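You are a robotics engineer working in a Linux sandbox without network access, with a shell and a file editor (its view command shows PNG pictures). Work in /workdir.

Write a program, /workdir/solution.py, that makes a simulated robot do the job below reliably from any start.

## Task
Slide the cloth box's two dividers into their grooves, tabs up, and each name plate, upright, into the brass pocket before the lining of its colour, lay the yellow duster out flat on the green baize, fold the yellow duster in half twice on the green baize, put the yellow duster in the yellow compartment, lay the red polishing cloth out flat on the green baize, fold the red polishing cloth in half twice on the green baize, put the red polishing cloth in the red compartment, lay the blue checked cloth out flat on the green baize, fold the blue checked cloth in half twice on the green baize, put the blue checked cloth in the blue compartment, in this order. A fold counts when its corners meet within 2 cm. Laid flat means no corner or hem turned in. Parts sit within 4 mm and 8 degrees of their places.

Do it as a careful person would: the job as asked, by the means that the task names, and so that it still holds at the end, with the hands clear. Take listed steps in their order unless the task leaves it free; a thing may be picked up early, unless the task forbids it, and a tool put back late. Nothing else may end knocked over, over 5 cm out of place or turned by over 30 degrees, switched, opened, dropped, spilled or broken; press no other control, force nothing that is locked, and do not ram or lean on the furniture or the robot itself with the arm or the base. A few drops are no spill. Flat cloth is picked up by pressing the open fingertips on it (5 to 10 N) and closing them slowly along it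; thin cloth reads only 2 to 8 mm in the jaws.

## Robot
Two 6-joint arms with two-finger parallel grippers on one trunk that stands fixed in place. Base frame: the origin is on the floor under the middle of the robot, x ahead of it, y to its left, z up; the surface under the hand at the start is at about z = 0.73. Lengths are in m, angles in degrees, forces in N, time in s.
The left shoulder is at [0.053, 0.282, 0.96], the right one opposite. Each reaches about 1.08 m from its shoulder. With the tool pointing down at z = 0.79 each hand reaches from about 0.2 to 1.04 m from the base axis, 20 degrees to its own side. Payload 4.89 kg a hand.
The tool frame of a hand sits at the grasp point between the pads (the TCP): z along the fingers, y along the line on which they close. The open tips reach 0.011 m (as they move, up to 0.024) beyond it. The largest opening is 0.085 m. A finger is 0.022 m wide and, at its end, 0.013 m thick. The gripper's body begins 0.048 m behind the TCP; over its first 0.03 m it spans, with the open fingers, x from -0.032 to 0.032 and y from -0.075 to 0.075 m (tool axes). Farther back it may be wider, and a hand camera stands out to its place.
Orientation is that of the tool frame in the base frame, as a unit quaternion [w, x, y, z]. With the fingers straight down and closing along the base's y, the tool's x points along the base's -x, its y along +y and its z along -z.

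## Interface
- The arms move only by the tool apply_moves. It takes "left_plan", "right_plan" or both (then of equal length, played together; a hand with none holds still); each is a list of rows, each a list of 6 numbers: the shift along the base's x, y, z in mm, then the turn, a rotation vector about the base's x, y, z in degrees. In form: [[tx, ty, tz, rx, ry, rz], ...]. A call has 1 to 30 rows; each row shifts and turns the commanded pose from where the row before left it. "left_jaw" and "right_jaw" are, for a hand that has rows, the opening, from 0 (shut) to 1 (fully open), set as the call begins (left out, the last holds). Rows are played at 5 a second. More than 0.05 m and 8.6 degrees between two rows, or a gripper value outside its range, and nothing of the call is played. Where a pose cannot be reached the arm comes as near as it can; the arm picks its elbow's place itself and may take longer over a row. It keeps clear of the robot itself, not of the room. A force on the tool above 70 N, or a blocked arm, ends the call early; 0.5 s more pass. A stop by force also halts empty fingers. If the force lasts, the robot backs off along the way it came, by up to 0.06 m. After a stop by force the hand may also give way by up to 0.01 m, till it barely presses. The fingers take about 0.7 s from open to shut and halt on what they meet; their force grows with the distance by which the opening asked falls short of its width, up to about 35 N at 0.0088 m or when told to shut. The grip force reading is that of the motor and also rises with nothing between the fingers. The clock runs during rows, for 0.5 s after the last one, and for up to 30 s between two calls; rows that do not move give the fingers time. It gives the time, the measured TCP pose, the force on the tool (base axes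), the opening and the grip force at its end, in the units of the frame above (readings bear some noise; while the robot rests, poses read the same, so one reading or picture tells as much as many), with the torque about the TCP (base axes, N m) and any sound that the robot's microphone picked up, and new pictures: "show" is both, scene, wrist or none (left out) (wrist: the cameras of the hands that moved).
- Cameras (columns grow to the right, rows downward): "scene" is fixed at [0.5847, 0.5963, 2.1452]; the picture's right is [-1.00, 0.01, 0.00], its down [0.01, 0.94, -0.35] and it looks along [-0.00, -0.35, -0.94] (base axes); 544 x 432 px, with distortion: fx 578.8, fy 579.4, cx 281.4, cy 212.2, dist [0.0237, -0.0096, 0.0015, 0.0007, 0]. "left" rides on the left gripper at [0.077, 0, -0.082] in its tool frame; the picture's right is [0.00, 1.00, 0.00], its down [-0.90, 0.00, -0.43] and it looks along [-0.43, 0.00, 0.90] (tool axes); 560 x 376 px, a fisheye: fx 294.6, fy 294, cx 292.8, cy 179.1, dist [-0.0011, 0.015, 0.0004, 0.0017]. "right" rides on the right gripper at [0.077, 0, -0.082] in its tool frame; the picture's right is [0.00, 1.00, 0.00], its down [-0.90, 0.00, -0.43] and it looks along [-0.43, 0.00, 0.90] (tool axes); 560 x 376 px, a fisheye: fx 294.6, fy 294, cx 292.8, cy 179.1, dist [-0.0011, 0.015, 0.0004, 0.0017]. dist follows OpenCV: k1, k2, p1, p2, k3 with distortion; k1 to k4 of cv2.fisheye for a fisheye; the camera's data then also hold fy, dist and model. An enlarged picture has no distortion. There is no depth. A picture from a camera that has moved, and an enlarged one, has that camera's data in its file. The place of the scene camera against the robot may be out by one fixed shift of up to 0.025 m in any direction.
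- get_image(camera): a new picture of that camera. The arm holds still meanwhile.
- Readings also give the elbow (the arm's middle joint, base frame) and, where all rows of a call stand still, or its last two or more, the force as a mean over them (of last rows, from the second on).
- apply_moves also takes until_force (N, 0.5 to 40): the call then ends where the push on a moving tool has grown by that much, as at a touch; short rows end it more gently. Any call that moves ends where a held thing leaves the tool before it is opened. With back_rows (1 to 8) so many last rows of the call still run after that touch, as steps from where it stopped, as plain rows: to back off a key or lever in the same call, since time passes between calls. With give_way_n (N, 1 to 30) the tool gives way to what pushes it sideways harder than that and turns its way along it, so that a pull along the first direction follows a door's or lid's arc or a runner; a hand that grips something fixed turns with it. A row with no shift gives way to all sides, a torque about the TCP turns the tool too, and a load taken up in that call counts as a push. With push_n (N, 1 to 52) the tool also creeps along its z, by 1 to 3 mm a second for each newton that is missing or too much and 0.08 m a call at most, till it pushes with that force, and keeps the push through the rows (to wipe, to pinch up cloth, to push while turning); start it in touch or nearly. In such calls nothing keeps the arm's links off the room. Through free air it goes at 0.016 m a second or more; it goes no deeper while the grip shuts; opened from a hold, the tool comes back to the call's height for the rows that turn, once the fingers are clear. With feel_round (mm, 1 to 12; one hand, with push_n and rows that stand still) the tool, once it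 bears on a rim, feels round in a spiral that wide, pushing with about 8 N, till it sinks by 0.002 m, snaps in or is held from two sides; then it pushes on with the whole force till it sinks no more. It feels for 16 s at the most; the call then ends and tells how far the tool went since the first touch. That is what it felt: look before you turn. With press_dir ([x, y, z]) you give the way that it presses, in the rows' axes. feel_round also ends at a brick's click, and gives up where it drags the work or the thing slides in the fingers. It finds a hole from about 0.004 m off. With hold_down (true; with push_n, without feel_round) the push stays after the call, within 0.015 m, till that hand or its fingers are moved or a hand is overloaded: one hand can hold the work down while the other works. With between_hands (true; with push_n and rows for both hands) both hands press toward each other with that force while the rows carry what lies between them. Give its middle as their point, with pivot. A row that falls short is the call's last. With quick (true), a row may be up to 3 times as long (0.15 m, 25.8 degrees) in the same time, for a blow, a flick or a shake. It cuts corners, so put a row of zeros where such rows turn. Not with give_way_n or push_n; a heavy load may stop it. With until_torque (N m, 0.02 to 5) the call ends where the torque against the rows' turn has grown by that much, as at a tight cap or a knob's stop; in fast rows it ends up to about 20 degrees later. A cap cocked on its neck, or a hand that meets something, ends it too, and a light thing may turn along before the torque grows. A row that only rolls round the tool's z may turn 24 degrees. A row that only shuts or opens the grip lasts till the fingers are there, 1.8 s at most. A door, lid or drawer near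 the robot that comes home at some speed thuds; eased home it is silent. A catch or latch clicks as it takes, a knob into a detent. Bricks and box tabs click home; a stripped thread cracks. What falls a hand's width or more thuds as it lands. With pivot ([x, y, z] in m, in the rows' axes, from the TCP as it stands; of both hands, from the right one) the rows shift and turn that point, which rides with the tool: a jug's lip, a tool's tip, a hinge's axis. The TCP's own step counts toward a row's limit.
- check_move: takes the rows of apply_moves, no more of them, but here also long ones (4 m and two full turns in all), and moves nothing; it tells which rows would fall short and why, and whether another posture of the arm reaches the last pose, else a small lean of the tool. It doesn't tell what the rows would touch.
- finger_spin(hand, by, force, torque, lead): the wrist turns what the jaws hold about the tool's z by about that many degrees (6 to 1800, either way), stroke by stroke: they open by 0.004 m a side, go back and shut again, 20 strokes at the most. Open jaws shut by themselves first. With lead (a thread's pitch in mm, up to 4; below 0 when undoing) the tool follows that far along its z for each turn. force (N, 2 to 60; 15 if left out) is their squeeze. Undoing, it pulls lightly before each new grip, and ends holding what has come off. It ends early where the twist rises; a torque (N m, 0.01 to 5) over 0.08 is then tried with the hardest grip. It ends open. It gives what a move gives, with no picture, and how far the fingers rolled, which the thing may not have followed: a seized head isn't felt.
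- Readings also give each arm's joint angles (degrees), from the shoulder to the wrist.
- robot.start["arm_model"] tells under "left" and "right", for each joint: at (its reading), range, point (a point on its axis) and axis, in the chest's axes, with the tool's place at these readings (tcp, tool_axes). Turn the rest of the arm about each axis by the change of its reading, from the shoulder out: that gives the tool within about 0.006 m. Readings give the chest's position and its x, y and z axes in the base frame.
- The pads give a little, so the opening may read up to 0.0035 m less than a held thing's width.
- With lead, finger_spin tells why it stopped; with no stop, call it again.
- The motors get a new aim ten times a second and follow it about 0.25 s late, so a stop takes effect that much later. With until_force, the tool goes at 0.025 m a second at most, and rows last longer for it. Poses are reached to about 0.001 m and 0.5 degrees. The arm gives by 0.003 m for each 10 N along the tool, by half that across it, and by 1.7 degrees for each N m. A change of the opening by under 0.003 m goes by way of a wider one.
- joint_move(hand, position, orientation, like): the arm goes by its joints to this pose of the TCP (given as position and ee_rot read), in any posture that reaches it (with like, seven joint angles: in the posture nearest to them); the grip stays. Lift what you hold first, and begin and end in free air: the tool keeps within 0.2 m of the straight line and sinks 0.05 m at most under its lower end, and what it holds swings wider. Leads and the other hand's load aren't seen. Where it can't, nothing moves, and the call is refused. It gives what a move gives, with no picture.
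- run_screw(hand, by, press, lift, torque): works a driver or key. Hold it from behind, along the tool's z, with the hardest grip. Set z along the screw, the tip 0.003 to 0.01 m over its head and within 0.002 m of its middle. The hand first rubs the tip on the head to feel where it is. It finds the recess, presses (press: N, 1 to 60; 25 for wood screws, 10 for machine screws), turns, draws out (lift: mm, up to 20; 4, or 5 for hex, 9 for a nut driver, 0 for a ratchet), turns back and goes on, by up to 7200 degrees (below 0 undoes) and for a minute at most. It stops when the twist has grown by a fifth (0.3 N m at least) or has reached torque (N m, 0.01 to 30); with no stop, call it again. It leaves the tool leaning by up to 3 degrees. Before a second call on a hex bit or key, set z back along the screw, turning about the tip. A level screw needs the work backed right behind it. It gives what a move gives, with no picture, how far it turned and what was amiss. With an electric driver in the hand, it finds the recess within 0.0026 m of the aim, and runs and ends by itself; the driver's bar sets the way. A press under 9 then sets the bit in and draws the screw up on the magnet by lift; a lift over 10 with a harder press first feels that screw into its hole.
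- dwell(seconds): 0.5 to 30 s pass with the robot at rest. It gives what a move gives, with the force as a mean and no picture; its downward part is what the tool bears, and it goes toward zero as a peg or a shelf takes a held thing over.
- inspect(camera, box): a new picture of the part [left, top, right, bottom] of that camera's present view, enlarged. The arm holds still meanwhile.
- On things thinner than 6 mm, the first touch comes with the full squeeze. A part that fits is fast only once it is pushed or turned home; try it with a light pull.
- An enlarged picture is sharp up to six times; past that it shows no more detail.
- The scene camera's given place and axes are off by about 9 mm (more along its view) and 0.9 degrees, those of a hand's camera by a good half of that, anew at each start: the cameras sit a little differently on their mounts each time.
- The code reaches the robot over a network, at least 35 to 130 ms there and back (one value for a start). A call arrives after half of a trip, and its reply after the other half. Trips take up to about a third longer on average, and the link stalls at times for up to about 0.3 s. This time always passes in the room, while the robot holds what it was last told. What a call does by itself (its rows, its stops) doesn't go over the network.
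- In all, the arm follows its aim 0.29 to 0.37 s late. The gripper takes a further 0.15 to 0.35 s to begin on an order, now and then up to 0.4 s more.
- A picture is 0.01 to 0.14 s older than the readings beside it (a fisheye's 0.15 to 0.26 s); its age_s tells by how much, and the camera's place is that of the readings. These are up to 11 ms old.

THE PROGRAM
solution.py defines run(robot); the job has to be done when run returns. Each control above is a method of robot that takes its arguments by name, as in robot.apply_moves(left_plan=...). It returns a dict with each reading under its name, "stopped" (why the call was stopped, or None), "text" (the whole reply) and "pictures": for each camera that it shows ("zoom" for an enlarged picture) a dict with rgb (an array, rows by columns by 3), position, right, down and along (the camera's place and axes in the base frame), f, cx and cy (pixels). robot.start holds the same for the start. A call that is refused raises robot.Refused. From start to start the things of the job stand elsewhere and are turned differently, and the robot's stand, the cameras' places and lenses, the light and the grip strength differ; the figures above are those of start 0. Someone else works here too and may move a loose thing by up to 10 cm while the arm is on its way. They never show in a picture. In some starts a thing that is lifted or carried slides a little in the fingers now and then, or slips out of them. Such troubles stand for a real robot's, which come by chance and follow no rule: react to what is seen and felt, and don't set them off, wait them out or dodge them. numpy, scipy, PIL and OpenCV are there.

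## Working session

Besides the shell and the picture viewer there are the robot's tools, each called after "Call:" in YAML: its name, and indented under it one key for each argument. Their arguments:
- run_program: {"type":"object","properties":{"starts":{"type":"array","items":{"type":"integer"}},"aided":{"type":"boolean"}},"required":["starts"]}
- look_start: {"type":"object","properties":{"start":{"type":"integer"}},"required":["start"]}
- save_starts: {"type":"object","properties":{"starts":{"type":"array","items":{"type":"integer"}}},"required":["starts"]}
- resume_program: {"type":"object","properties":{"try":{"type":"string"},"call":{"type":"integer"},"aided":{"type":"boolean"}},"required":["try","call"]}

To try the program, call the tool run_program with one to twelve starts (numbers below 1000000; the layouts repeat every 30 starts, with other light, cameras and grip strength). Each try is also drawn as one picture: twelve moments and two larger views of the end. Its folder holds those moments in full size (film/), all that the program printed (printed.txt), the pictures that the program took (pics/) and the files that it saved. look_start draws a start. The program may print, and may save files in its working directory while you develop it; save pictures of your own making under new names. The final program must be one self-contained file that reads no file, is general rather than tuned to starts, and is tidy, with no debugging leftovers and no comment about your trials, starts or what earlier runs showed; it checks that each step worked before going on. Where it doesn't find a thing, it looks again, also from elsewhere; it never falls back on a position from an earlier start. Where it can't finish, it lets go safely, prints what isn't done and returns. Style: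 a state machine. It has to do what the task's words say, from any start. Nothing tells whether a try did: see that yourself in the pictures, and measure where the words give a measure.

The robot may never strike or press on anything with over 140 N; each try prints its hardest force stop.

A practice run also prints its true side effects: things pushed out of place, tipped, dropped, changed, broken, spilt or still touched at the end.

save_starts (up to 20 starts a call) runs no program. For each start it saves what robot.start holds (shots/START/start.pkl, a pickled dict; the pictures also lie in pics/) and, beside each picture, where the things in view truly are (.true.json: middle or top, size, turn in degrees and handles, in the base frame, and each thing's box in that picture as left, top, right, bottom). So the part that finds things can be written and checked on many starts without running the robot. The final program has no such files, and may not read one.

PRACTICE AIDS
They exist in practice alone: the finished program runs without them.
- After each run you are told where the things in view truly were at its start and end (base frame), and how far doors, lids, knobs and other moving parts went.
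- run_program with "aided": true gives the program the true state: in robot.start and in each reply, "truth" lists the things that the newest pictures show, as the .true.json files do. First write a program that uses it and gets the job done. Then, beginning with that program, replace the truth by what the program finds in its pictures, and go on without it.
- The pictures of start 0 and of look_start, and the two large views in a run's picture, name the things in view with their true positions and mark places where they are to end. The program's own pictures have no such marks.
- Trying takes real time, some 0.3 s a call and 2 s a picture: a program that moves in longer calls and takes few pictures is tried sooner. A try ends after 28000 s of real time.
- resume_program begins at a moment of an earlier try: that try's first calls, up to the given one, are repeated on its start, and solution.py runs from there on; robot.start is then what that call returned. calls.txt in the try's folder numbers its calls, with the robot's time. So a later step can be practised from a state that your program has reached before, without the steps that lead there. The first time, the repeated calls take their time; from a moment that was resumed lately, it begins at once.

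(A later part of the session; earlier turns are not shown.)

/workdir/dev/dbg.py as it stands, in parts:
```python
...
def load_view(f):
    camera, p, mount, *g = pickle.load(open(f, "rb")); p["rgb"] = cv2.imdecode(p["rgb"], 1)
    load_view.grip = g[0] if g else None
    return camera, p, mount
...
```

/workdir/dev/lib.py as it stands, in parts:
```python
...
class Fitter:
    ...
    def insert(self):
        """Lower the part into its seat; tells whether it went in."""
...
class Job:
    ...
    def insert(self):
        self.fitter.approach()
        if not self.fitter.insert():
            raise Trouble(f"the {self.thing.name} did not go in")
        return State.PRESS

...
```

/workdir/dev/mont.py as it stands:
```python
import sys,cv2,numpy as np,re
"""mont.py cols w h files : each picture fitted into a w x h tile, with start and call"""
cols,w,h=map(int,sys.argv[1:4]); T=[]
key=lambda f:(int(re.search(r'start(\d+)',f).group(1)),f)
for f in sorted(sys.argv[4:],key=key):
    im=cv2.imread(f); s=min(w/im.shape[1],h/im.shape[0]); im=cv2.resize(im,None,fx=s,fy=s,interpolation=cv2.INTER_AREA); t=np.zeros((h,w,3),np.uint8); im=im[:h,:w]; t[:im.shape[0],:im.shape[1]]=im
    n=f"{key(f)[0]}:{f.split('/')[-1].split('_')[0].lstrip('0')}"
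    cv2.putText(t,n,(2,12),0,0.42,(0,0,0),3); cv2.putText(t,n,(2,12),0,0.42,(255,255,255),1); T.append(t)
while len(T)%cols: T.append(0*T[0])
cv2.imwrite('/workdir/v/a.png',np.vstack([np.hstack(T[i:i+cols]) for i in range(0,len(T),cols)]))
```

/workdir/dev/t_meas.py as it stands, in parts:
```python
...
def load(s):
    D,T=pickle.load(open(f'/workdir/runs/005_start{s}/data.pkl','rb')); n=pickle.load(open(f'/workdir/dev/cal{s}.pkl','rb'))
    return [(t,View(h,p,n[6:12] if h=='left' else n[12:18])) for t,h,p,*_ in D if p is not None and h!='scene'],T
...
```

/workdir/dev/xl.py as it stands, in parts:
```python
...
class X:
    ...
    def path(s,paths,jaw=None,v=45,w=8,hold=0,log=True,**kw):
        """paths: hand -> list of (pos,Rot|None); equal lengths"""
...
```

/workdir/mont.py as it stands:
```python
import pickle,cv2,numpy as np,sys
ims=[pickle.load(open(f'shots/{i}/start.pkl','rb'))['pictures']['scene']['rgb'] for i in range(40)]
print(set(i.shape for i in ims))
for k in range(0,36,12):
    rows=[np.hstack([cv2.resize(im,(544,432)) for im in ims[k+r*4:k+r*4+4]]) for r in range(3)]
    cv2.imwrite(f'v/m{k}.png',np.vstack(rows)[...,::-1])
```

```bash
cd /workdir; d=runs/036_start114/dbg; python3 dev/mont.py 3 500 420 $d/0479_033_heap.jpg $d/0495_034_blue.jpg $d/0508_035_blue.jpg $d/0520_036_blue.jpg $d/0532_037_blue.jpg $d/0540_038_blue.jpg; sed -n 682,706p runs/036_start114/log.txt | cut -c1-210; echo; awk '/^\[c38[3-9] |^\[c39[0-9] |^\[c40[0-2] /' runs/036_start114/log.txt | cut -c1-230
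```

```text
[c475 t735 r1499] STATE NEXT blue checked cloth
[c475 t735 r1499] STATE FETCH blue checked cloth
[c475 t735 r1499] check every row is in reach
[c476 t738 r1500]   mv  L10 [0.4898 0.4984 0.9809] F[-1.11, 0.87, 0.11] T[-0.03, 0.0, 0.01] w85.4 R10 [ 0.5445 -0.3315  0.9848] F[0.1, 0.68, 0.12] T[0.0, 0.01, 0.04] w85.1 errl[ 2.2 -1.6  0.7] errr[-0.7 -0.3  0
[c477 t738 r1502]   look right
[c478 t740 r1502]   mv  R4 [ 0.5467 -0.19    0.984 ] F[0.29, 1.23, -0.05] T[0.02, 0.03, 0.0] w85.1 errr[ 1.5  1.2 -0.7] {'quick': True} 
[c479 t740 r1504]   look right
[c480 t742 r1505]   mv  R3 [ 0.6025 -0.3531  0.8537] F[-0.3, -0.6, -0.5] T[0.0, 0.02, 0.03] w44.0 errr[-5.4  1.3  0.4] {'quick': True} 
[c481 t743 r1507]   mv  R3 [ 0.6102 -0.3556  0.7777] F[-0.1, -0.2, 0.0] T[0.01, 0.0, 0.0] w44.0 errr[ 2.3 -1.2 -0.6]  
[c482 t745 r1511]   mv  R7 [ 0.6128 -0.3563  0.7532] F[0.4, 0.3, 1.5] T[0.01, 0.03, -0.02] w44.0 {'until_force': 4} ["stopped in row 7 (right hand): the force on the tool changed by as much as was asked; the co
[c483 t746 r1513]   mv  R2 [ 0.6128 -0.3563  0.753 ] F[-1.0, -0.06, 5.64] T[-0.01, 0.08, -0.01] w44.0 {'push_n': 7} 
[c484 t747 r1515]   mv  R2 [ 0.6108 -0.3518  0.7543] F[-0.1, -0.3, 7.8] T[0.07, 0.01, 0.0] w33.8 {'push_n': 7} 
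[c485 t749 r1520]   mv  R2 [ 0.6091 -0.3463  0.7554] F[0.5, 0.6, 10.2] T[0.1, -0.01, 0.02] w20.9 {'push_n': 7} 
[c486 t750 r1524]   mv  R2 [ 0.6075 -0.3414  0.756 ] F[0.7, 0.4, 6.8] T[0.07, -0.03, -0.03] w8.3 {'push_n': 7} 
[c487 t751 r1530]   mv  R2 [ 0.6053 -0.3374  0.7559] F[0.4, -1.0, 7.0] T[-0.03, -0.04, 0.0] w3.6 {'push_n': 7} 
[c488 t752 r1536]   mv  R2 [ 0.6051 -0.3355  0.8126] F[0.2, -0.6, -0.2] T[0.0, -0.01, 0.0] w3.6  
[c489 t757 r1565]   mv  R24 [0.5482 0.1386 0.7708] F[1.0, -0.6, 0.6] T[-0.09, -0.03, 0.03] w3.6 errr[ 0.6 -2.1  0.6]  
[c490 t759 r1571]   mv  R1 [0.5487 0.1383 0.7699] F[0.23, -0.22, 0.39] T[-0.01, -0.01, 0.01] w20.1  
[c491 t760 r1576]   mv  R1 [0.5482 0.1689 0.7705] F[0.9, 0.3, -0.8] T[0.0, 0.02, -0.03] w20.1  
[c492 t760 r1581]   mv  R2 [0.5472 0.1697 0.8516] F[-0.7, 0.2, 0.0] T[-0.02, 0.02, -0.01] w20.1  
[c492 t760 r1581] STATE SPREAD blue checked cloth
[c492 t760 r1581] check every row is in reach
[c493 t764 r1583]   mv  L15 [0.5673 0.0843 1.0228] F[0.0, -1.21, 0.58] T[-0.01, -0.01, -0.01] w85.4 R15 [ 0.5684 -0.1039  1.0237] F[-0.16, -1.28, 0.71] T[0.04, 0.03, -0.03] w85.1 errl[-0.3 -1.4 -1.7] errr[ 0.8 
[c494 t764 r1585]   look left
[c495 t764 r1587]   look right

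[c383 t596 r1207]   look right
[c383 t596 r1207] fit cloth box True [-0.2971 -0.5474  0.0245] [163.  53.] 0.54 0.82 None
[c383 t596 r1208] open? 0.0484 [0.2535 0.1799 0.2626 0.2016] [0.0146 0.0109 0.0009 0.0032] 0.0242 [ 0.0121 -0.0491]
[c383 t596 r1209] check every row is in reach
[c383 t596 r1209] hold hem [0.5352 0.0587 0.     0.5366 0.2331 0.    ] False
[c384 t601 r1211]   mv  L9 [0.6554 0.0589 0.844 ] F[-0.4, -0.3, -1.2] T[-0.03, 0.03, 0.01] w44.2 R9 [0.4153 0.0603 0.8412] F[0.5, -0.5, 0.1] T[-0.01, 0.0, 0.0] w44.6 errl[ 3.7 -0.9  1.9] errr[-3.3  2.7 -0.9] {'quick': True} 
[c385 t602 r1213]   mv  L4 [0.6504 0.0609 0.7535] F[-1.9, 0.9, 4.3] T[-0.11, -0.02, -0.05] w44.2 R4 [0.4204 0.0568 0.7536] F[-1.2, 1.0, 3.3] T[-0.06, 0.07, -0.01] w44.6 errl[-1.3  1.1  0.9] errr[ 1.8 -0.8  1. ]  
[c386 t604 r1218]   mv  L2 [0.6511 0.0599 0.7555] F[0.34, -2.31, 7.38] T[-0.13, 0.04, -0.02] w2.1 R2 [0.421  0.0565 0.7559] F[-0.21, -1.24, 6.77] T[-0.08, 0.05, 0.03] w2.6 {'push_n': 7} 
[c387 t606 r1224]   mv  L5 [0.6416 0.064  0.9525] F[0.0, 0.6, -0.6] T[-0.03, 0.04, -0.01] w2.1 R5 [0.4274 0.0588 0.9532] F[0.3, -0.5, 0.3] T[-0.02, -0.01, 0.02] w2.6 errl[-0.1  4.3 -2. ] errr[-1.2  1.1 -1.3]  
[c388 t609 r1233]   mv  L14 [0.4579 0.0934 1.0432] F[-0.53, -0.09, -0.08] T[0.04, 0.02, -0.05] w2.1 R14 [ 0.4582 -0.1169  1.0433] F[0.03, -0.04, 0.06] T[-0.03, 0.1, -0.05] w1.5 errl[ 0.3 -3.9 -1.3] errr[ 0.6 -1.1 -1.2]  
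[c389 t611 r1237]   mv  L20 [0.4572 0.1072 1.0436] F[0.1, -1.5, -0.3] T[-0.04, 0.0, -0.05] w2.1 R20 [ 0.4581 -0.1308  1.0432] F[-0.8, 1.8, -0.7] T[0.03, -0.01, -0.04] w2.0 {'until_force': 2} ["stopped in row 5 (left hand): the for
[c389 t611 r1237] taut 0.23309237253011877 0.2318985954828042
[c390 t614 r1247]   mv  L14 [0.6726 0.108  0.7619] F[-2.5, -0.6, 4.9] T[0.01, 0.06, -0.01] w2.1 R14 [ 0.6728 -0.1248  0.7638] F[-0.5, 0.0, 1.4] T[-0.05, 0.02, -0.04] w2.0 errl[-1.   1.3 -2.6] errr[-0.8  0.4 -0.7]  
[c391 t616 r1251]   mv  L1 [0.6726 0.108  0.7622] F[-0.03, -0.29, 0.4] T[0.03, 0.01, 0.0] w18.1 R1 [ 0.6725 -0.1248  0.7632] F[0.01, -0.03, -0.03] T[0.01, 0.0, -0.02] w17.7  
[c392 t618 r1255]   mv  L4 [0.7034 0.1055 0.7914] F[-0.5, 0.5, 0.5] T[-0.01, 0.03, 0.0] w18.1 R4 [ 0.7059 -0.1253  0.7922] F[-1.2, -0.6, 1.0] T[-0.03, -0.03, -0.03] w17.7 errl[-0.2 -1.2  1.8] errr[ 2.3 -0.1  2.6]  
[c393 t619 r1256]   mv  L4 [0.6606 0.1077 0.7889] F[-0.5, 0.4, -0.4] T[-0.02, 0.0, -0.01] w0.1 R4 [ 0.66   -0.1331  0.7918] F[0.4, -0.3, -0.3] T[-0.02, 0.04, 0.01] w0.0 errl[ 1.   1.  -0.6] errr[0.4 0.4 0. ]  
[c394 t620 r1257]   mv  L3 [0.6603 0.1055 0.756 ] F[-0.3, 0.7, 0.7] T[0.03, 0.0, 0.04] w0.1 R3 [ 0.6597 -0.1334  0.7577] F[0.1, -0.5, 2.8] T[0.01, 0.01, 0.01] w0.0 errl[ 0.7 -1.2  1. ] errr[0.1 0.1 0.4]  
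[c395 t621 r1259]   mv  L2 [0.6603 0.1057 0.7557] F[-1.48, 0.45, 6.13] T[0.06, 0.02, 0.01] w0.1 R2 [ 0.6596 -0.1332  0.7575] F[-0.73, -1.64, 5.03] T[-0.11, 0.02, 0.0] w0.0 {'push_n': 7} 
[c396 t623 r1262]   mv  L2 [0.6665 0.1058 0.756 ] F[-0.1, -0.4, 7.9] T[0.05, 0.03, 0.02] w10.9 R2 [ 0.6643 -0.1327  0.7579] F[-0.1, -0.3, 5.9] T[-0.03, 0.05, -0.02] w10.6 {'push_n': 7} 
[c397 t624 r1264]   mv  L2 [0.6717 0.1058 0.756 ] F[-0.9, 1.0, 6.0] T[0.04, 0.09, 0.01] w23.0 R2 [ 0.6703 -0.1322  0.7576] F[-1.9, -0.8, 7.1] T[-0.03, 0.11, 0.0] w23.2 {'push_n': 7} 
[c398 t626 r1266]   mv  L2 [0.6762 0.1061 0.7549] F[-2.4, 0.2, 5.4] T[0.02, 0.11, 0.02] w33.9 R2 [ 0.6763 -0.1328  0.7569] F[-0.8, -0.8, 5.4] T[0.04, 0.11, -0.02] w34.0 {'push_n': 7} 
[c399 t626 r1268]   mv  L1 [0.6779 0.1054 0.792 ] F[0.3, 0.4, -0.7] T[0.03, 0.0, 0.01] w33.7 R1 [ 0.6774 -0.1316  0.7942] F[0.3, 0.3, 0.1] T[0.0, -0.02, -0.01] w34.0  
[c399 t626 r1268] STATE SPREAD red polishing cloth
[c399 t626 r1268] check every row is in reach
[c400 t629 r1269]   mv  L7 [0.5673 0.0878 1.0247] F[-1.29, -0.02, 0.44] T[0.0, 0.03, 0.03] w85.3 R7 [ 0.5655 -0.1032  1.0231] F[-1.18, -0.46, 0.45] T[0.0, 0.01, 0.01] w85.1 errl[-0.3  2.1  0.2] errr[-2.1  1.1 -1.4] {'quick': True}
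[c401 t629 r1271]   look left
[c402 t629 r1273]   look right
[c402 t629 r1273] fit cloth box True [-0.6964  8.825   0.8965] [135.  66.] 0.52 0.78 None
[c402 t629 r1275] open? 0.0731 [0.2757 0.2673 0.2768 0.2697] [0.002  0.0015 0.0041 0.0054] 0.0083 [-0.0064 -0.0347]
[c402 t629 r1275] FLAT ['leg', 'hem']
[c402 t629 r1275] STATE FOLD_ONCE red polishing cloth
[c402 t629 r1275] check every row is in reach
[c402 t629 r1275] fold one [0.9996 0.0295] [ 0.434  -0.0145  0.     91.9369  0.2377  0.    ] [ 0.6641 -0.0059  0.01   91.693   0.2377  0.    ] (0, 0)
```

View /workdir/v/a.png

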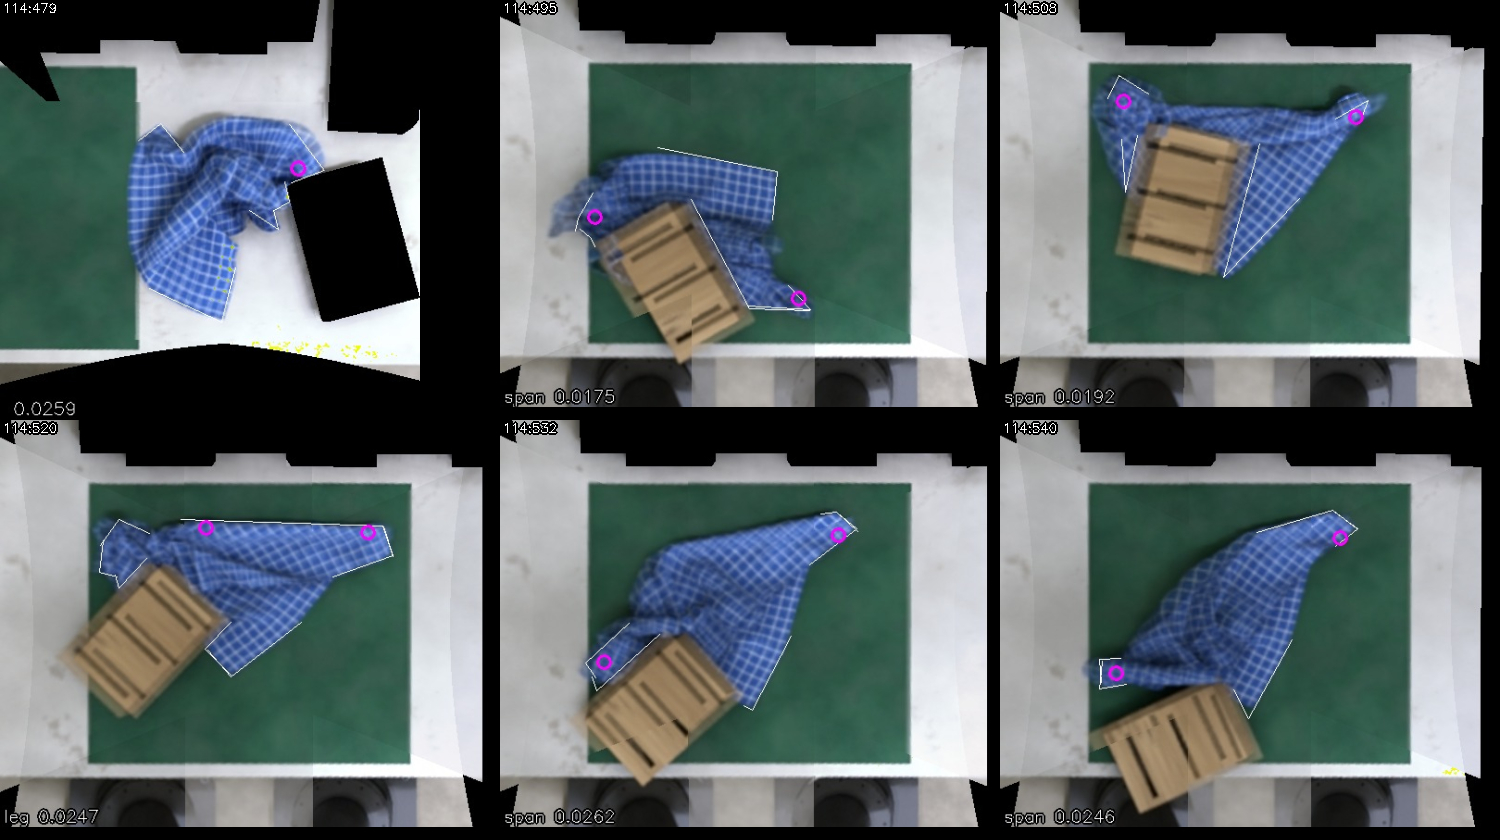

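```bash
cd /workdir; cat dev/dbg.py | head -40; ls runs/036_start114/views | head -80 | tr '\n' ' '; ls runs/036_start114/ runs/036_start114/film | head -40 | tr '\n' ' '; ls shots/24 shots/24/pics; python3 - <<'E'
import json,glob
for s in range(30):
    f=glob.glob(f'/workdir/shots/{s}/pics/*scene*.true.json')[0]; T=json.load(open(f))
    if s==24: print(json.dumps(T)[:1500])
E
```

```text
import os, pickle, sys, time, re
import numpy as np, cv2
np.set_printoptions(precision=4, suppress=True, linewidth=220)
_S = {"log": None, "n": 0, "t0": time.time(), "t": 0, "v": 0, "im": 0, "off": False}
def dbg(*a):
    if _S["off"]:
        if _S["off"] == "print": print(*a)
        return
    if _S["log"] is None: _S["log"] = open("log.txt", "a")
    print(f"[c{_S['n']} t{_S['t']:.0f} r{time.time()-_S['t0']:.0f}]", *a, file=_S["log"], flush=True)
def dbg_call(body, plans, jaws, options):
    r = body.readings; _S["n"] += 1; _S["t"] = r["t"]
    extra = [l[:170] for l in r["text"].split("\n") if not l.startswith(("left_", "right_", "t:", "chest", "left joints", "right joints", "stops so far"))]
    o = ""
    for k, p in plans.items():
        h = k[:-5]
        o += f" {h[0].upper()}{len(p)} {np.array(r[h+'_position'])} F{r.get(h+'_mean force', r[h+'_contact_force'])} T{r[h+'_wrist_torque']} w{r[h+'_opening']*1000:.1f}"
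    for h, g in (_S.pop("goal", None) or {}).items():
        o += f" err{h[0]}{np.round((np.array(r[h+'_position']) - g) * 1000, 1)}"
    dbg("  mv", o, options or "", extra or "")
def dbg_view(camera, picture, mount, grip=None):
    _S["n"] += 1; _S["v"] += 1
    os.makedirs("views", exist_ok=True)
    p = dict(picture); p["rgb"] = cv2.imencode(".png", p["rgb"])[1]
    pickle.dump((camera, p, mount, grip and (grip[0].p, grip[0].r, grip[1])), open(f"views/{_S['n']:04d}.pkl", "wb"))
    dbg("  look", camera)
def load_view(f):
    camera, p, mount, *g = pickle.load(open(f, "rb")); p["rgb"] = cv2.imdecode(p["rgb"], 1)
    load_view.grip = g[0] if g else None
    return camera, p, mount
def dbg_image(name, rgb):
    if _S["off"]:
        _S["last"] = rgb; return
    os.makedirs("dbg", exist_ok=True); _S["im"] += 1
    cv2.imwrite(f"dbg/{_S['n']:04d}_{_S['im']:03d}_{name}.jpg", np.ascontiguousarray(np.clip(rgb, 0, 255).astype(np.uint8)[..., ::-1]), [cv2.IMWRITE_JPEG_QUALITY, 92])
def start_number():
    m = re.search(r"start(\d+)", os.getcwd()); return int(m.group(1)) if m else -1
def dbg_save(name, obj):
    pickle.dump(obj, open(name, "wb"))

0003.pkl 0005.pkl 0007.pkl 0009.pkl 0012.pkl 0014.pkl 0016.pkl 0018.pkl 0025.pkl 0026.pkl 0028.pkl 0029.pkl 0031.pkl 0033.pkl 0035.pkl 0037.pkl 0039.pkl 0046.pkl 0061.pkl 0063.pkl 0065.pkl 0072.pkl 0087.pkl 0089.pkl 0091.pkl 0098.pkl 0113.pkl 0115.pkl 0117.pkl 0124.pkl 0139.pkl 0141.pkl 0143.pkl 0150.pkl 0165.pkl 0167.pkl 0182.pkl 0183.pkl 0194.pkl 0195.pkl 0207.pkl 0208.pkl 0220.pkl 0221.pkl 0239.pkl 0240.pkl 0259.pkl 0260.pkl 0279.pkl 0280.pkl 0297.pkl 0298.pkl 0299.pkl 0300.pkl 0319.pkl 0320.pkl 0321.pkl 0322.pkl 0328.pkl 0329.pkl 0330.pkl 0331.pkl 0334.pkl 0335.pkl 0350.pkl 0351.pkl 0353.pkl 0355.pkl 0370.pkl 0371.pkl 0382.pkl 0383.pkl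 0401.pkl 0402.pkl 0419.pkl 0420.pkl 0421.pkl 0422.pkl 0442.pkl 0443.pkl runs/036_start114/: calls.txt dbg film.png log.txt printed.txt solution.py views shots/24:
pics
start.pkl

shots/24/pics:
000_left.json
000_left.png
000_left.true.json
000_right.json
000_right.png
000_right.true.json
000_scene.json
000_scene.png
000_scene.true.json
{"time_s": 0.0, "things": [{"name": "cloth box", "centre": [0.833, -0.1, 0.755], "size": [0.538, 0.205, 0.05], "yaw": -90.0, "tilt": 0, "foot_top_z": [0.73, 0.78], "box": [295, 183, 368, 360]}, {"name": "divider", "centre": [0.755, -0.412, 0.768], "size": [0.006, 0.174, 0.066], "yaw": -92.0, "tilt": 0, "foot_top_z": [0.735, 0.801], "box": [271, 357, 327, 373]}, {"name": "divider", "centre": [0.753, -0.456, 0.768], "size": [0.006, 0.174, 0.066], "yaw": -92.0, "tilt": 0, "foot_top_z": [0.735, 0.801], "box": [268, 372, 325, 388]}, {"name": "red name plate", "centre": [0.529, -0.405, 0.766], "size": [0.07, 0.004, 0.064], "yaw": -75.0, "tilt": 0, "foot_top_z": [0.734, 0.798], "box": [223, 338, 229, 366]}, {"name": "yellow name plate", "centre": [0.576, -0.393, 0.766], "size": [0.07, 0.004, 0.064], "yaw": -75.0, "tilt": 0, "foot_top_z": [0.734, 0.798], "box": [239, 336, 244, 364]}, {"name": "blue name plate", "centre": [0.483, -0.418, 0.766], "size": [0.07, 0.004, 0.064], "yaw": -75.0, "tilt": 0, "foot_top_z": [0.734, 0.798], "box": [208, 340, 214, 368]}, {"name": "yellow duster", "centre": [0.528, 0.33, 0.747], "corners": [[0.448, 0.322, 0.738], [0.569, 0.227, 0.731], [0.582, 0.377, 0.731], [0.47, 0.422, 0.731]], "top_z": 0.776, "box": [243, 109, 280, 163]}, {"name": "green baize", "top": [0.568, -0.01, 0.73], "size": [0.35, 0.305], "yaw": -90.0}, {"name": "yellow compartment", "top": [0.84, -0.1, 0.736], "size": [0.17, 0.175], "yaw": -90.0},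 {"name": "red polishing cloth", "centrls: cannot access 'runs/036_start114/film': No such file or directory
```

```bash
cd /workdir; cat > dev/t_raw.py <<'E'
import sys,cv2,numpy as np
sys.path.insert(0,'/workdir/dev'); from dbg import load_view
ims=[]
for a in sys.argv[2:]:
    run,st,n=a.split(':'); cam,p,m=load_view(f'/workdir/runs/{run}_start{st}/views/{int(n):04d}.pkl'); im=cv2.resize(np.ascontiguousarray(p['rgb'][...,::-1]),(784,526),interpolation=cv2.INTER_CUBIC)
    cv2.putText(im,a+' '+cam,(5,18),0,0.6,(255,0,255),2); ims.append(im)
c=int(sys.argv[1]); ims+=[ims[0]*0]*(-len(ims)%c)
cv2.imwrite('/workdir/v/a.png',np.vstack([np.hstack(ims[i:i+c]) for i in range(0,len(ims),c)]))
E
python3 dev/t_raw.py 2 036:114:89 036:114:141 036:114:477 036:114:479
```

```text
(no output)
```

View /workdir/v/a.png

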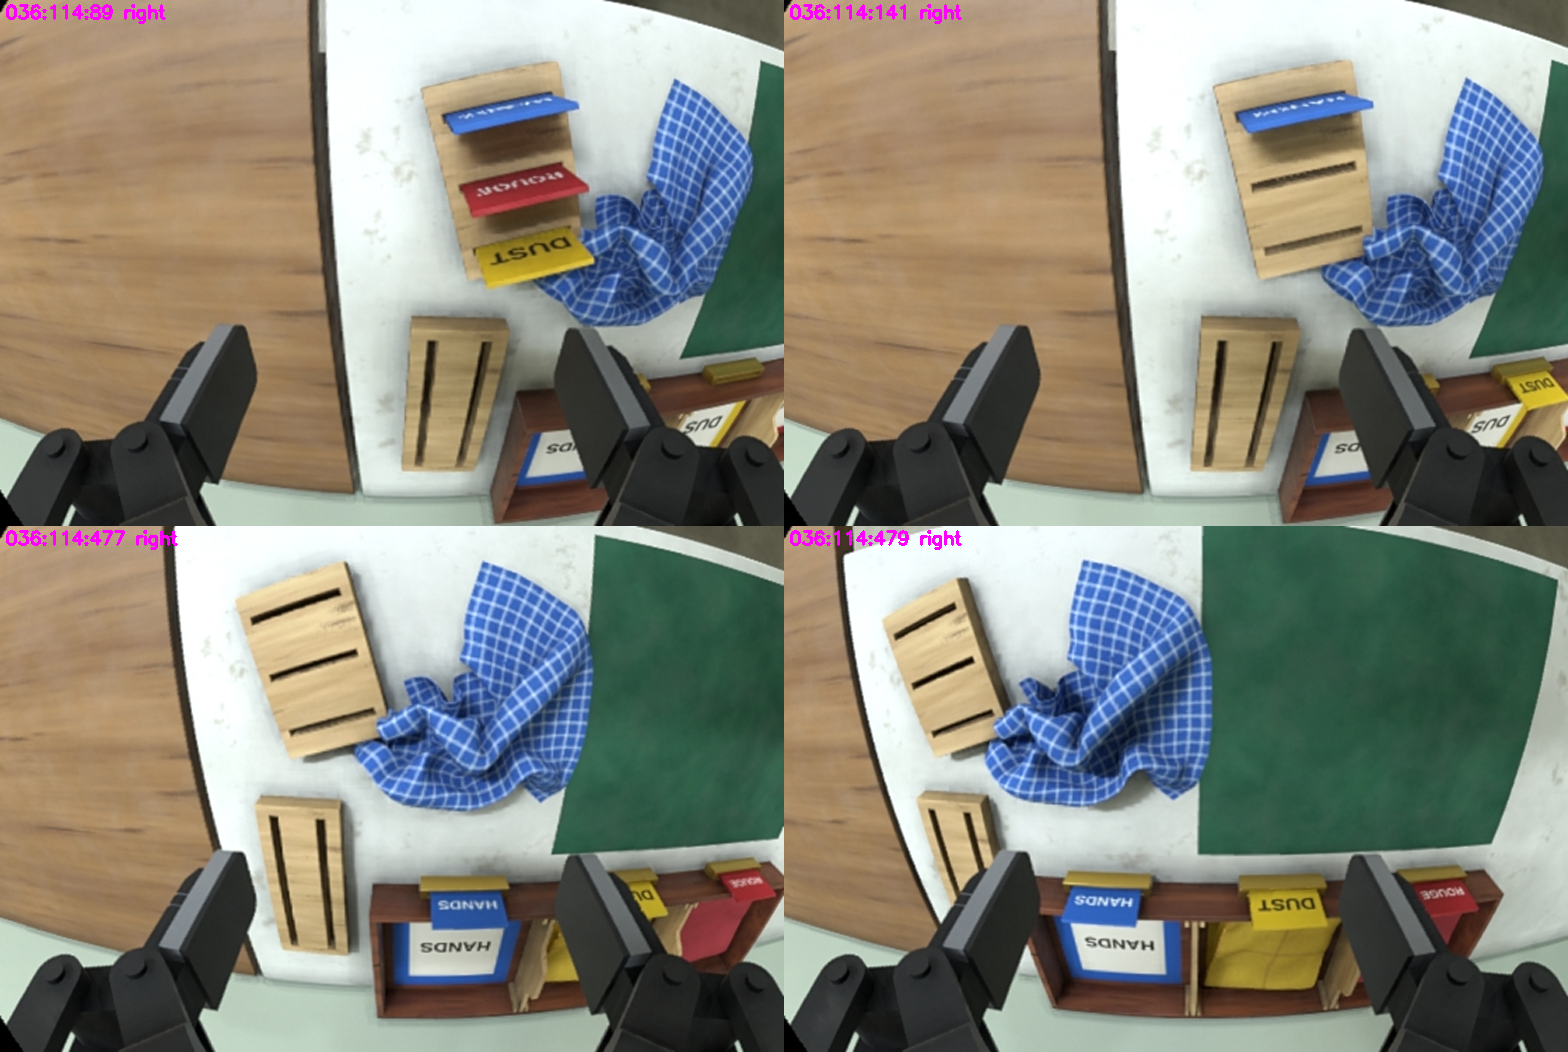

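```bash
cd /workdir; python3 - <<'E'
import json,glob,cv2,numpy as np
ims=[]
for s in range(30):
    f=glob.glob(f'/workdir/shots/{s}/pics/*scene*.true.json')[0]; T=json.load(open(f))['things']
    b=[t for t in T if t['name'].startswith('blue checked')][0]['box']; im=cv2.imread(f.replace('.true.json','.png'))
    im=cv2.copyMakeBorder(im,80,80,80,80,0); cx,cy=(b[0]+b[2])//2+80,(b[1]+b[3])//2+80+12
    c=cv2.resize(im[cy-50:cy+50,cx-55:cx+55],(264,240),interpolation=cv2.INTER_CUBIC); cv2.putText(c,str(s),(4,20),0,0.7,(255,0,255),2); ims.append(c)
cv2.imwrite('v/a.png',np.vstack([np.hstack(ims[i:i+6]) for i in range(0,30,6)]))
E
grep -l "STATE FETCH blue" runs/*/log.txt | sed 's/.*start//; s/\/.*//' | awk '{print $1%30}' | sort -n | uniq -c | awk '{printf "%s:%s ",$2,$1}'
```

```text
1:1 2:5 3:2 4:6 5:1 6:1 9:1 10:1 11:6 14:2 16:1 17:2 18:1 19:2 20:1 21:1 22:1 23:1 24:1 26:2 28:2 29:1 
```

View /workdir/v/a.png

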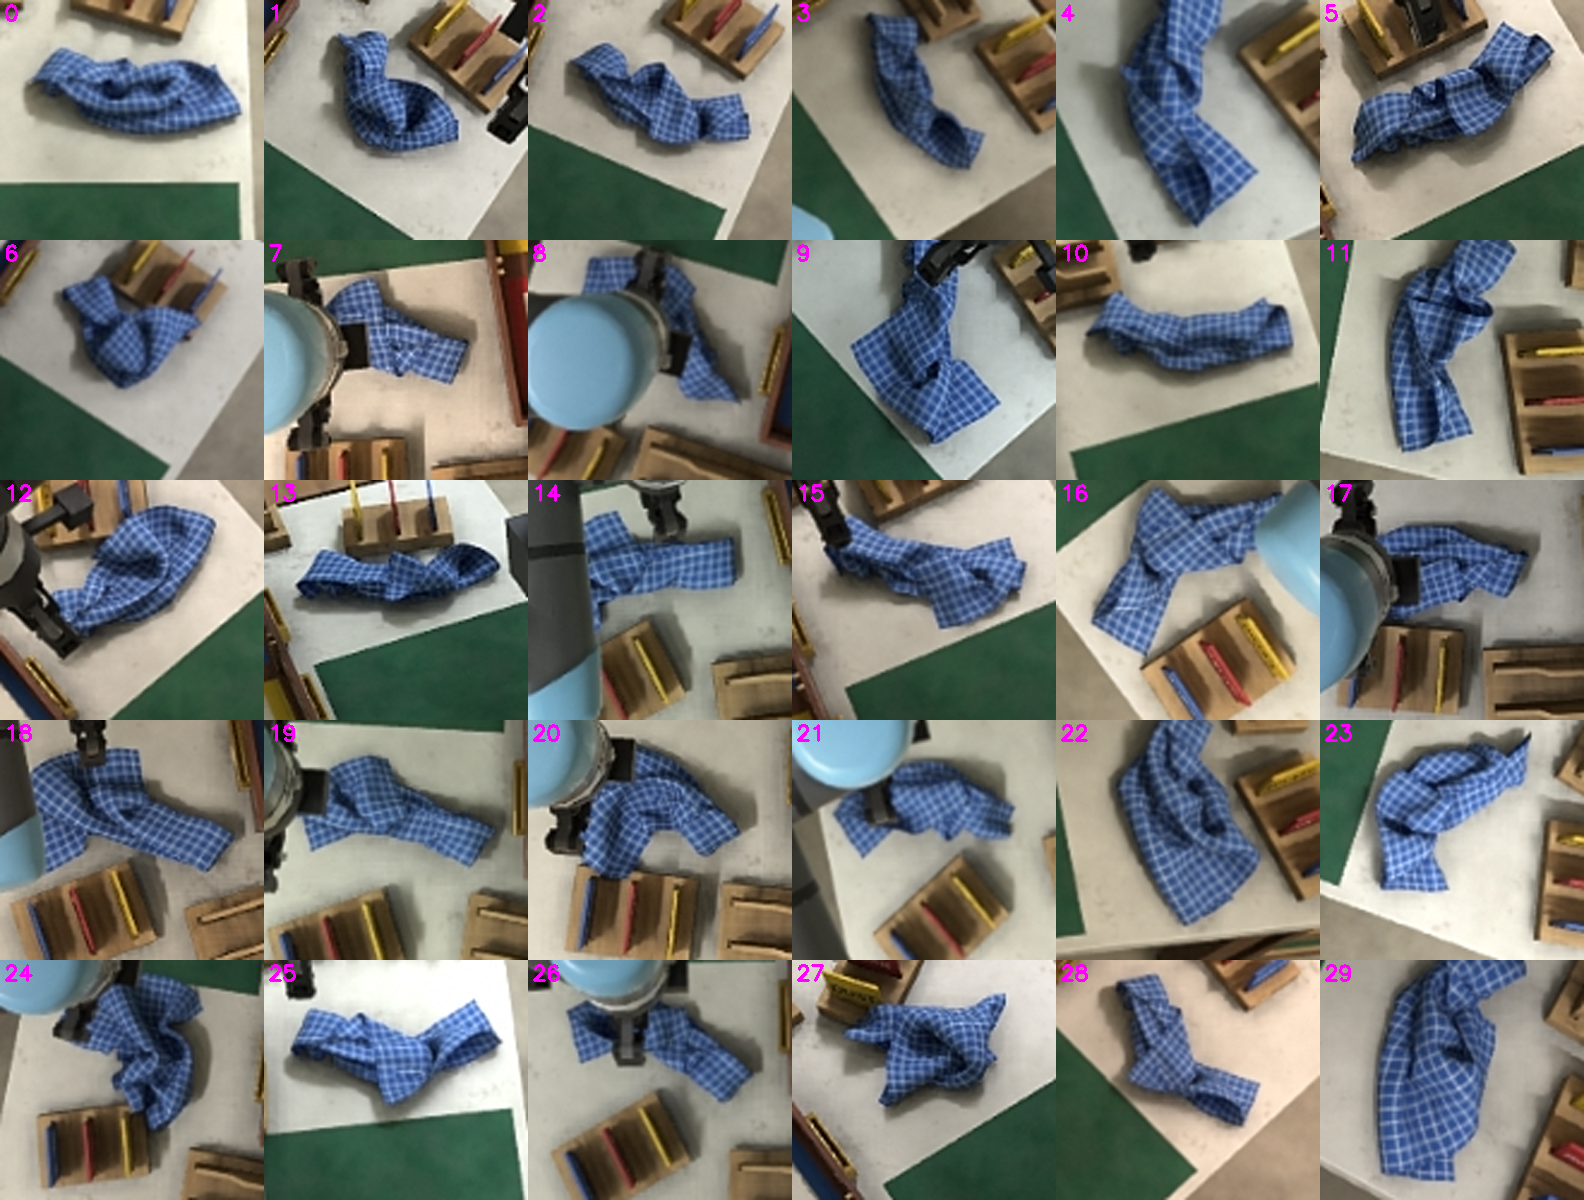

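```bash
cd /workdir; F=""; for f in $(grep -l "STATE FETCH blue" runs/*/log.txt); do d=$(dirname $f); s=${d##*start}; l=$((s%30)); case $l in 3|6|10|20) c=$(grep -m1 "STATE FETCH blue" $f | sed 's/^\[c\([0-9]*\).*/\1/'); echo $d $c; F="$F $(ls $d/dbg/*.jpg | awk -F/ -v c=$c '{split($4,a,"_"); if (a[1]+0>c) print}' | head -2 | tr '\n' ' ')";; esac; done; python3 dev/mont.py 4 390 330 $F; grep -n "class Holder" -A75 src/d_things.py | head -120
```

```text
runs/027_start3 205
runs/030_start66 713
runs/030_start70 702
runs/030_start80 526
runs/032_start3 420
34:class Holder:
35-    """A loose thing that stands on the table and holds parts."""
36-
37-    name, marks, edges, solids = "", (), (), ()
38-    least_shown = 0.3
39-
40-    def __init__(self, body, table):
41-        self.body, self.table = body, table
42-        self.place = None
43-        self.parts = {}
44-
45-    def put(self, place):
46-        self.place = place
47-        self.body.obstacles[self.name] = [(place * pose, half) for pose, half in self.solids]
48-        for part, seat in self.parts.items():
49-            self.body.obstacles[part.name] = [(place * seat * pose, half) for pose, half in part.solids]
50-
51-    def give(self, part):
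52-        self.parts.pop(part, None)
53-        self.body.obstacles.pop(part.name, None)
54-
55-    def fit(self, views):
56-        """Refine its place from these views; tells whether they show it there."""
57-        fit = fit_edges(views, self.edges, lambda n: self.place.nudged([n[0], n[1], 0, 0, 0, n[2]]),
58-                        [6, 6, 3], (0.008, 0.003, 0.001))
59-        ways = np.array([unit(edge.b - edge.a) for edge in self.edges])
60-        good = (min(fit.found @ np.abs(ways[:, :2])) > 10 and fit.found.sum() > self.least_shown * fit.expected.sum()
61-                and agreement(views, self.marks, fit.place) > 0.5)
62-        dbg("fit", self.name, good, fit.numbers, fit.found @ np.abs(ways[:, :2]), round(fit.found.sum() / max(fit.expected.sum(), 1), 2), round(agreement(views, self.marks, fit.place), 2), off_truth(self.name, fit.place))  #DBG
63-        if good:
64-            self.put(fit.place)
65-        return good
66-
67-    def spot(self, views):
68-        """Search the table for it in these views, trying the likeliest places in turn; tells whether it was found."""
69-        low, high = self.table.bounds
70-        own, tried = [self.name] + [part.name for part in self.parts], []
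71-
72-        def free(plan):
73-            return np.all([self.table.free(plan, 0.025, own)]
74-                          + [np.linalg.norm(plan.points - place.p, axis=-1) > 0.06 for place in tried], axis=0)
75-
76-        while len(tried) < 3:
77-            place, share = search(views, self.marks, low + 0.03, high - 0.03, self.table.level, free)
78-            dbg("search", self.name, round(share, 2), place.p, place.yaw, off_truth(self.name, place))  #DBG
79-            if share < 0.5:
80-                break
81-            tried.append(place)
82-            self.put(place)
83-            if self.fit(views):
84-                return True
85-        if tried:
86-            self.put(tried[0])
87-        return False
88-
89-    def locate(self, hand=None):
90-        """Look at it from near; if it is not there, search the table and look again."""
91-        for ahead in (0.0, 0.15, -0.06, None):
92-            if self.place:
93-                views = self.table.close_views(self.place.p + 0.02 * UP, *self.viewing, hand)
94-                if self.fit(views):
95-                    return views
96-            if ahead is not None:
97-                self.spot(self.table.overview(ahead))
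98-        raise Trouble(f"the {self.name} was not found")
99-
100-    def confirm(self, hand):
101-        """Refine its place from where a hand stands, or else locate it anew; tells whether the hand stayed."""
102-        if self.fit([self.body.look(hand)]):
103-            return True
104-        self.locate(hand)
105-        return False
106-
107-
108-class Box(Holder):
109-    """The cloth box: x runs from its red to its blue end, and the pockets are on its -y side."""
```

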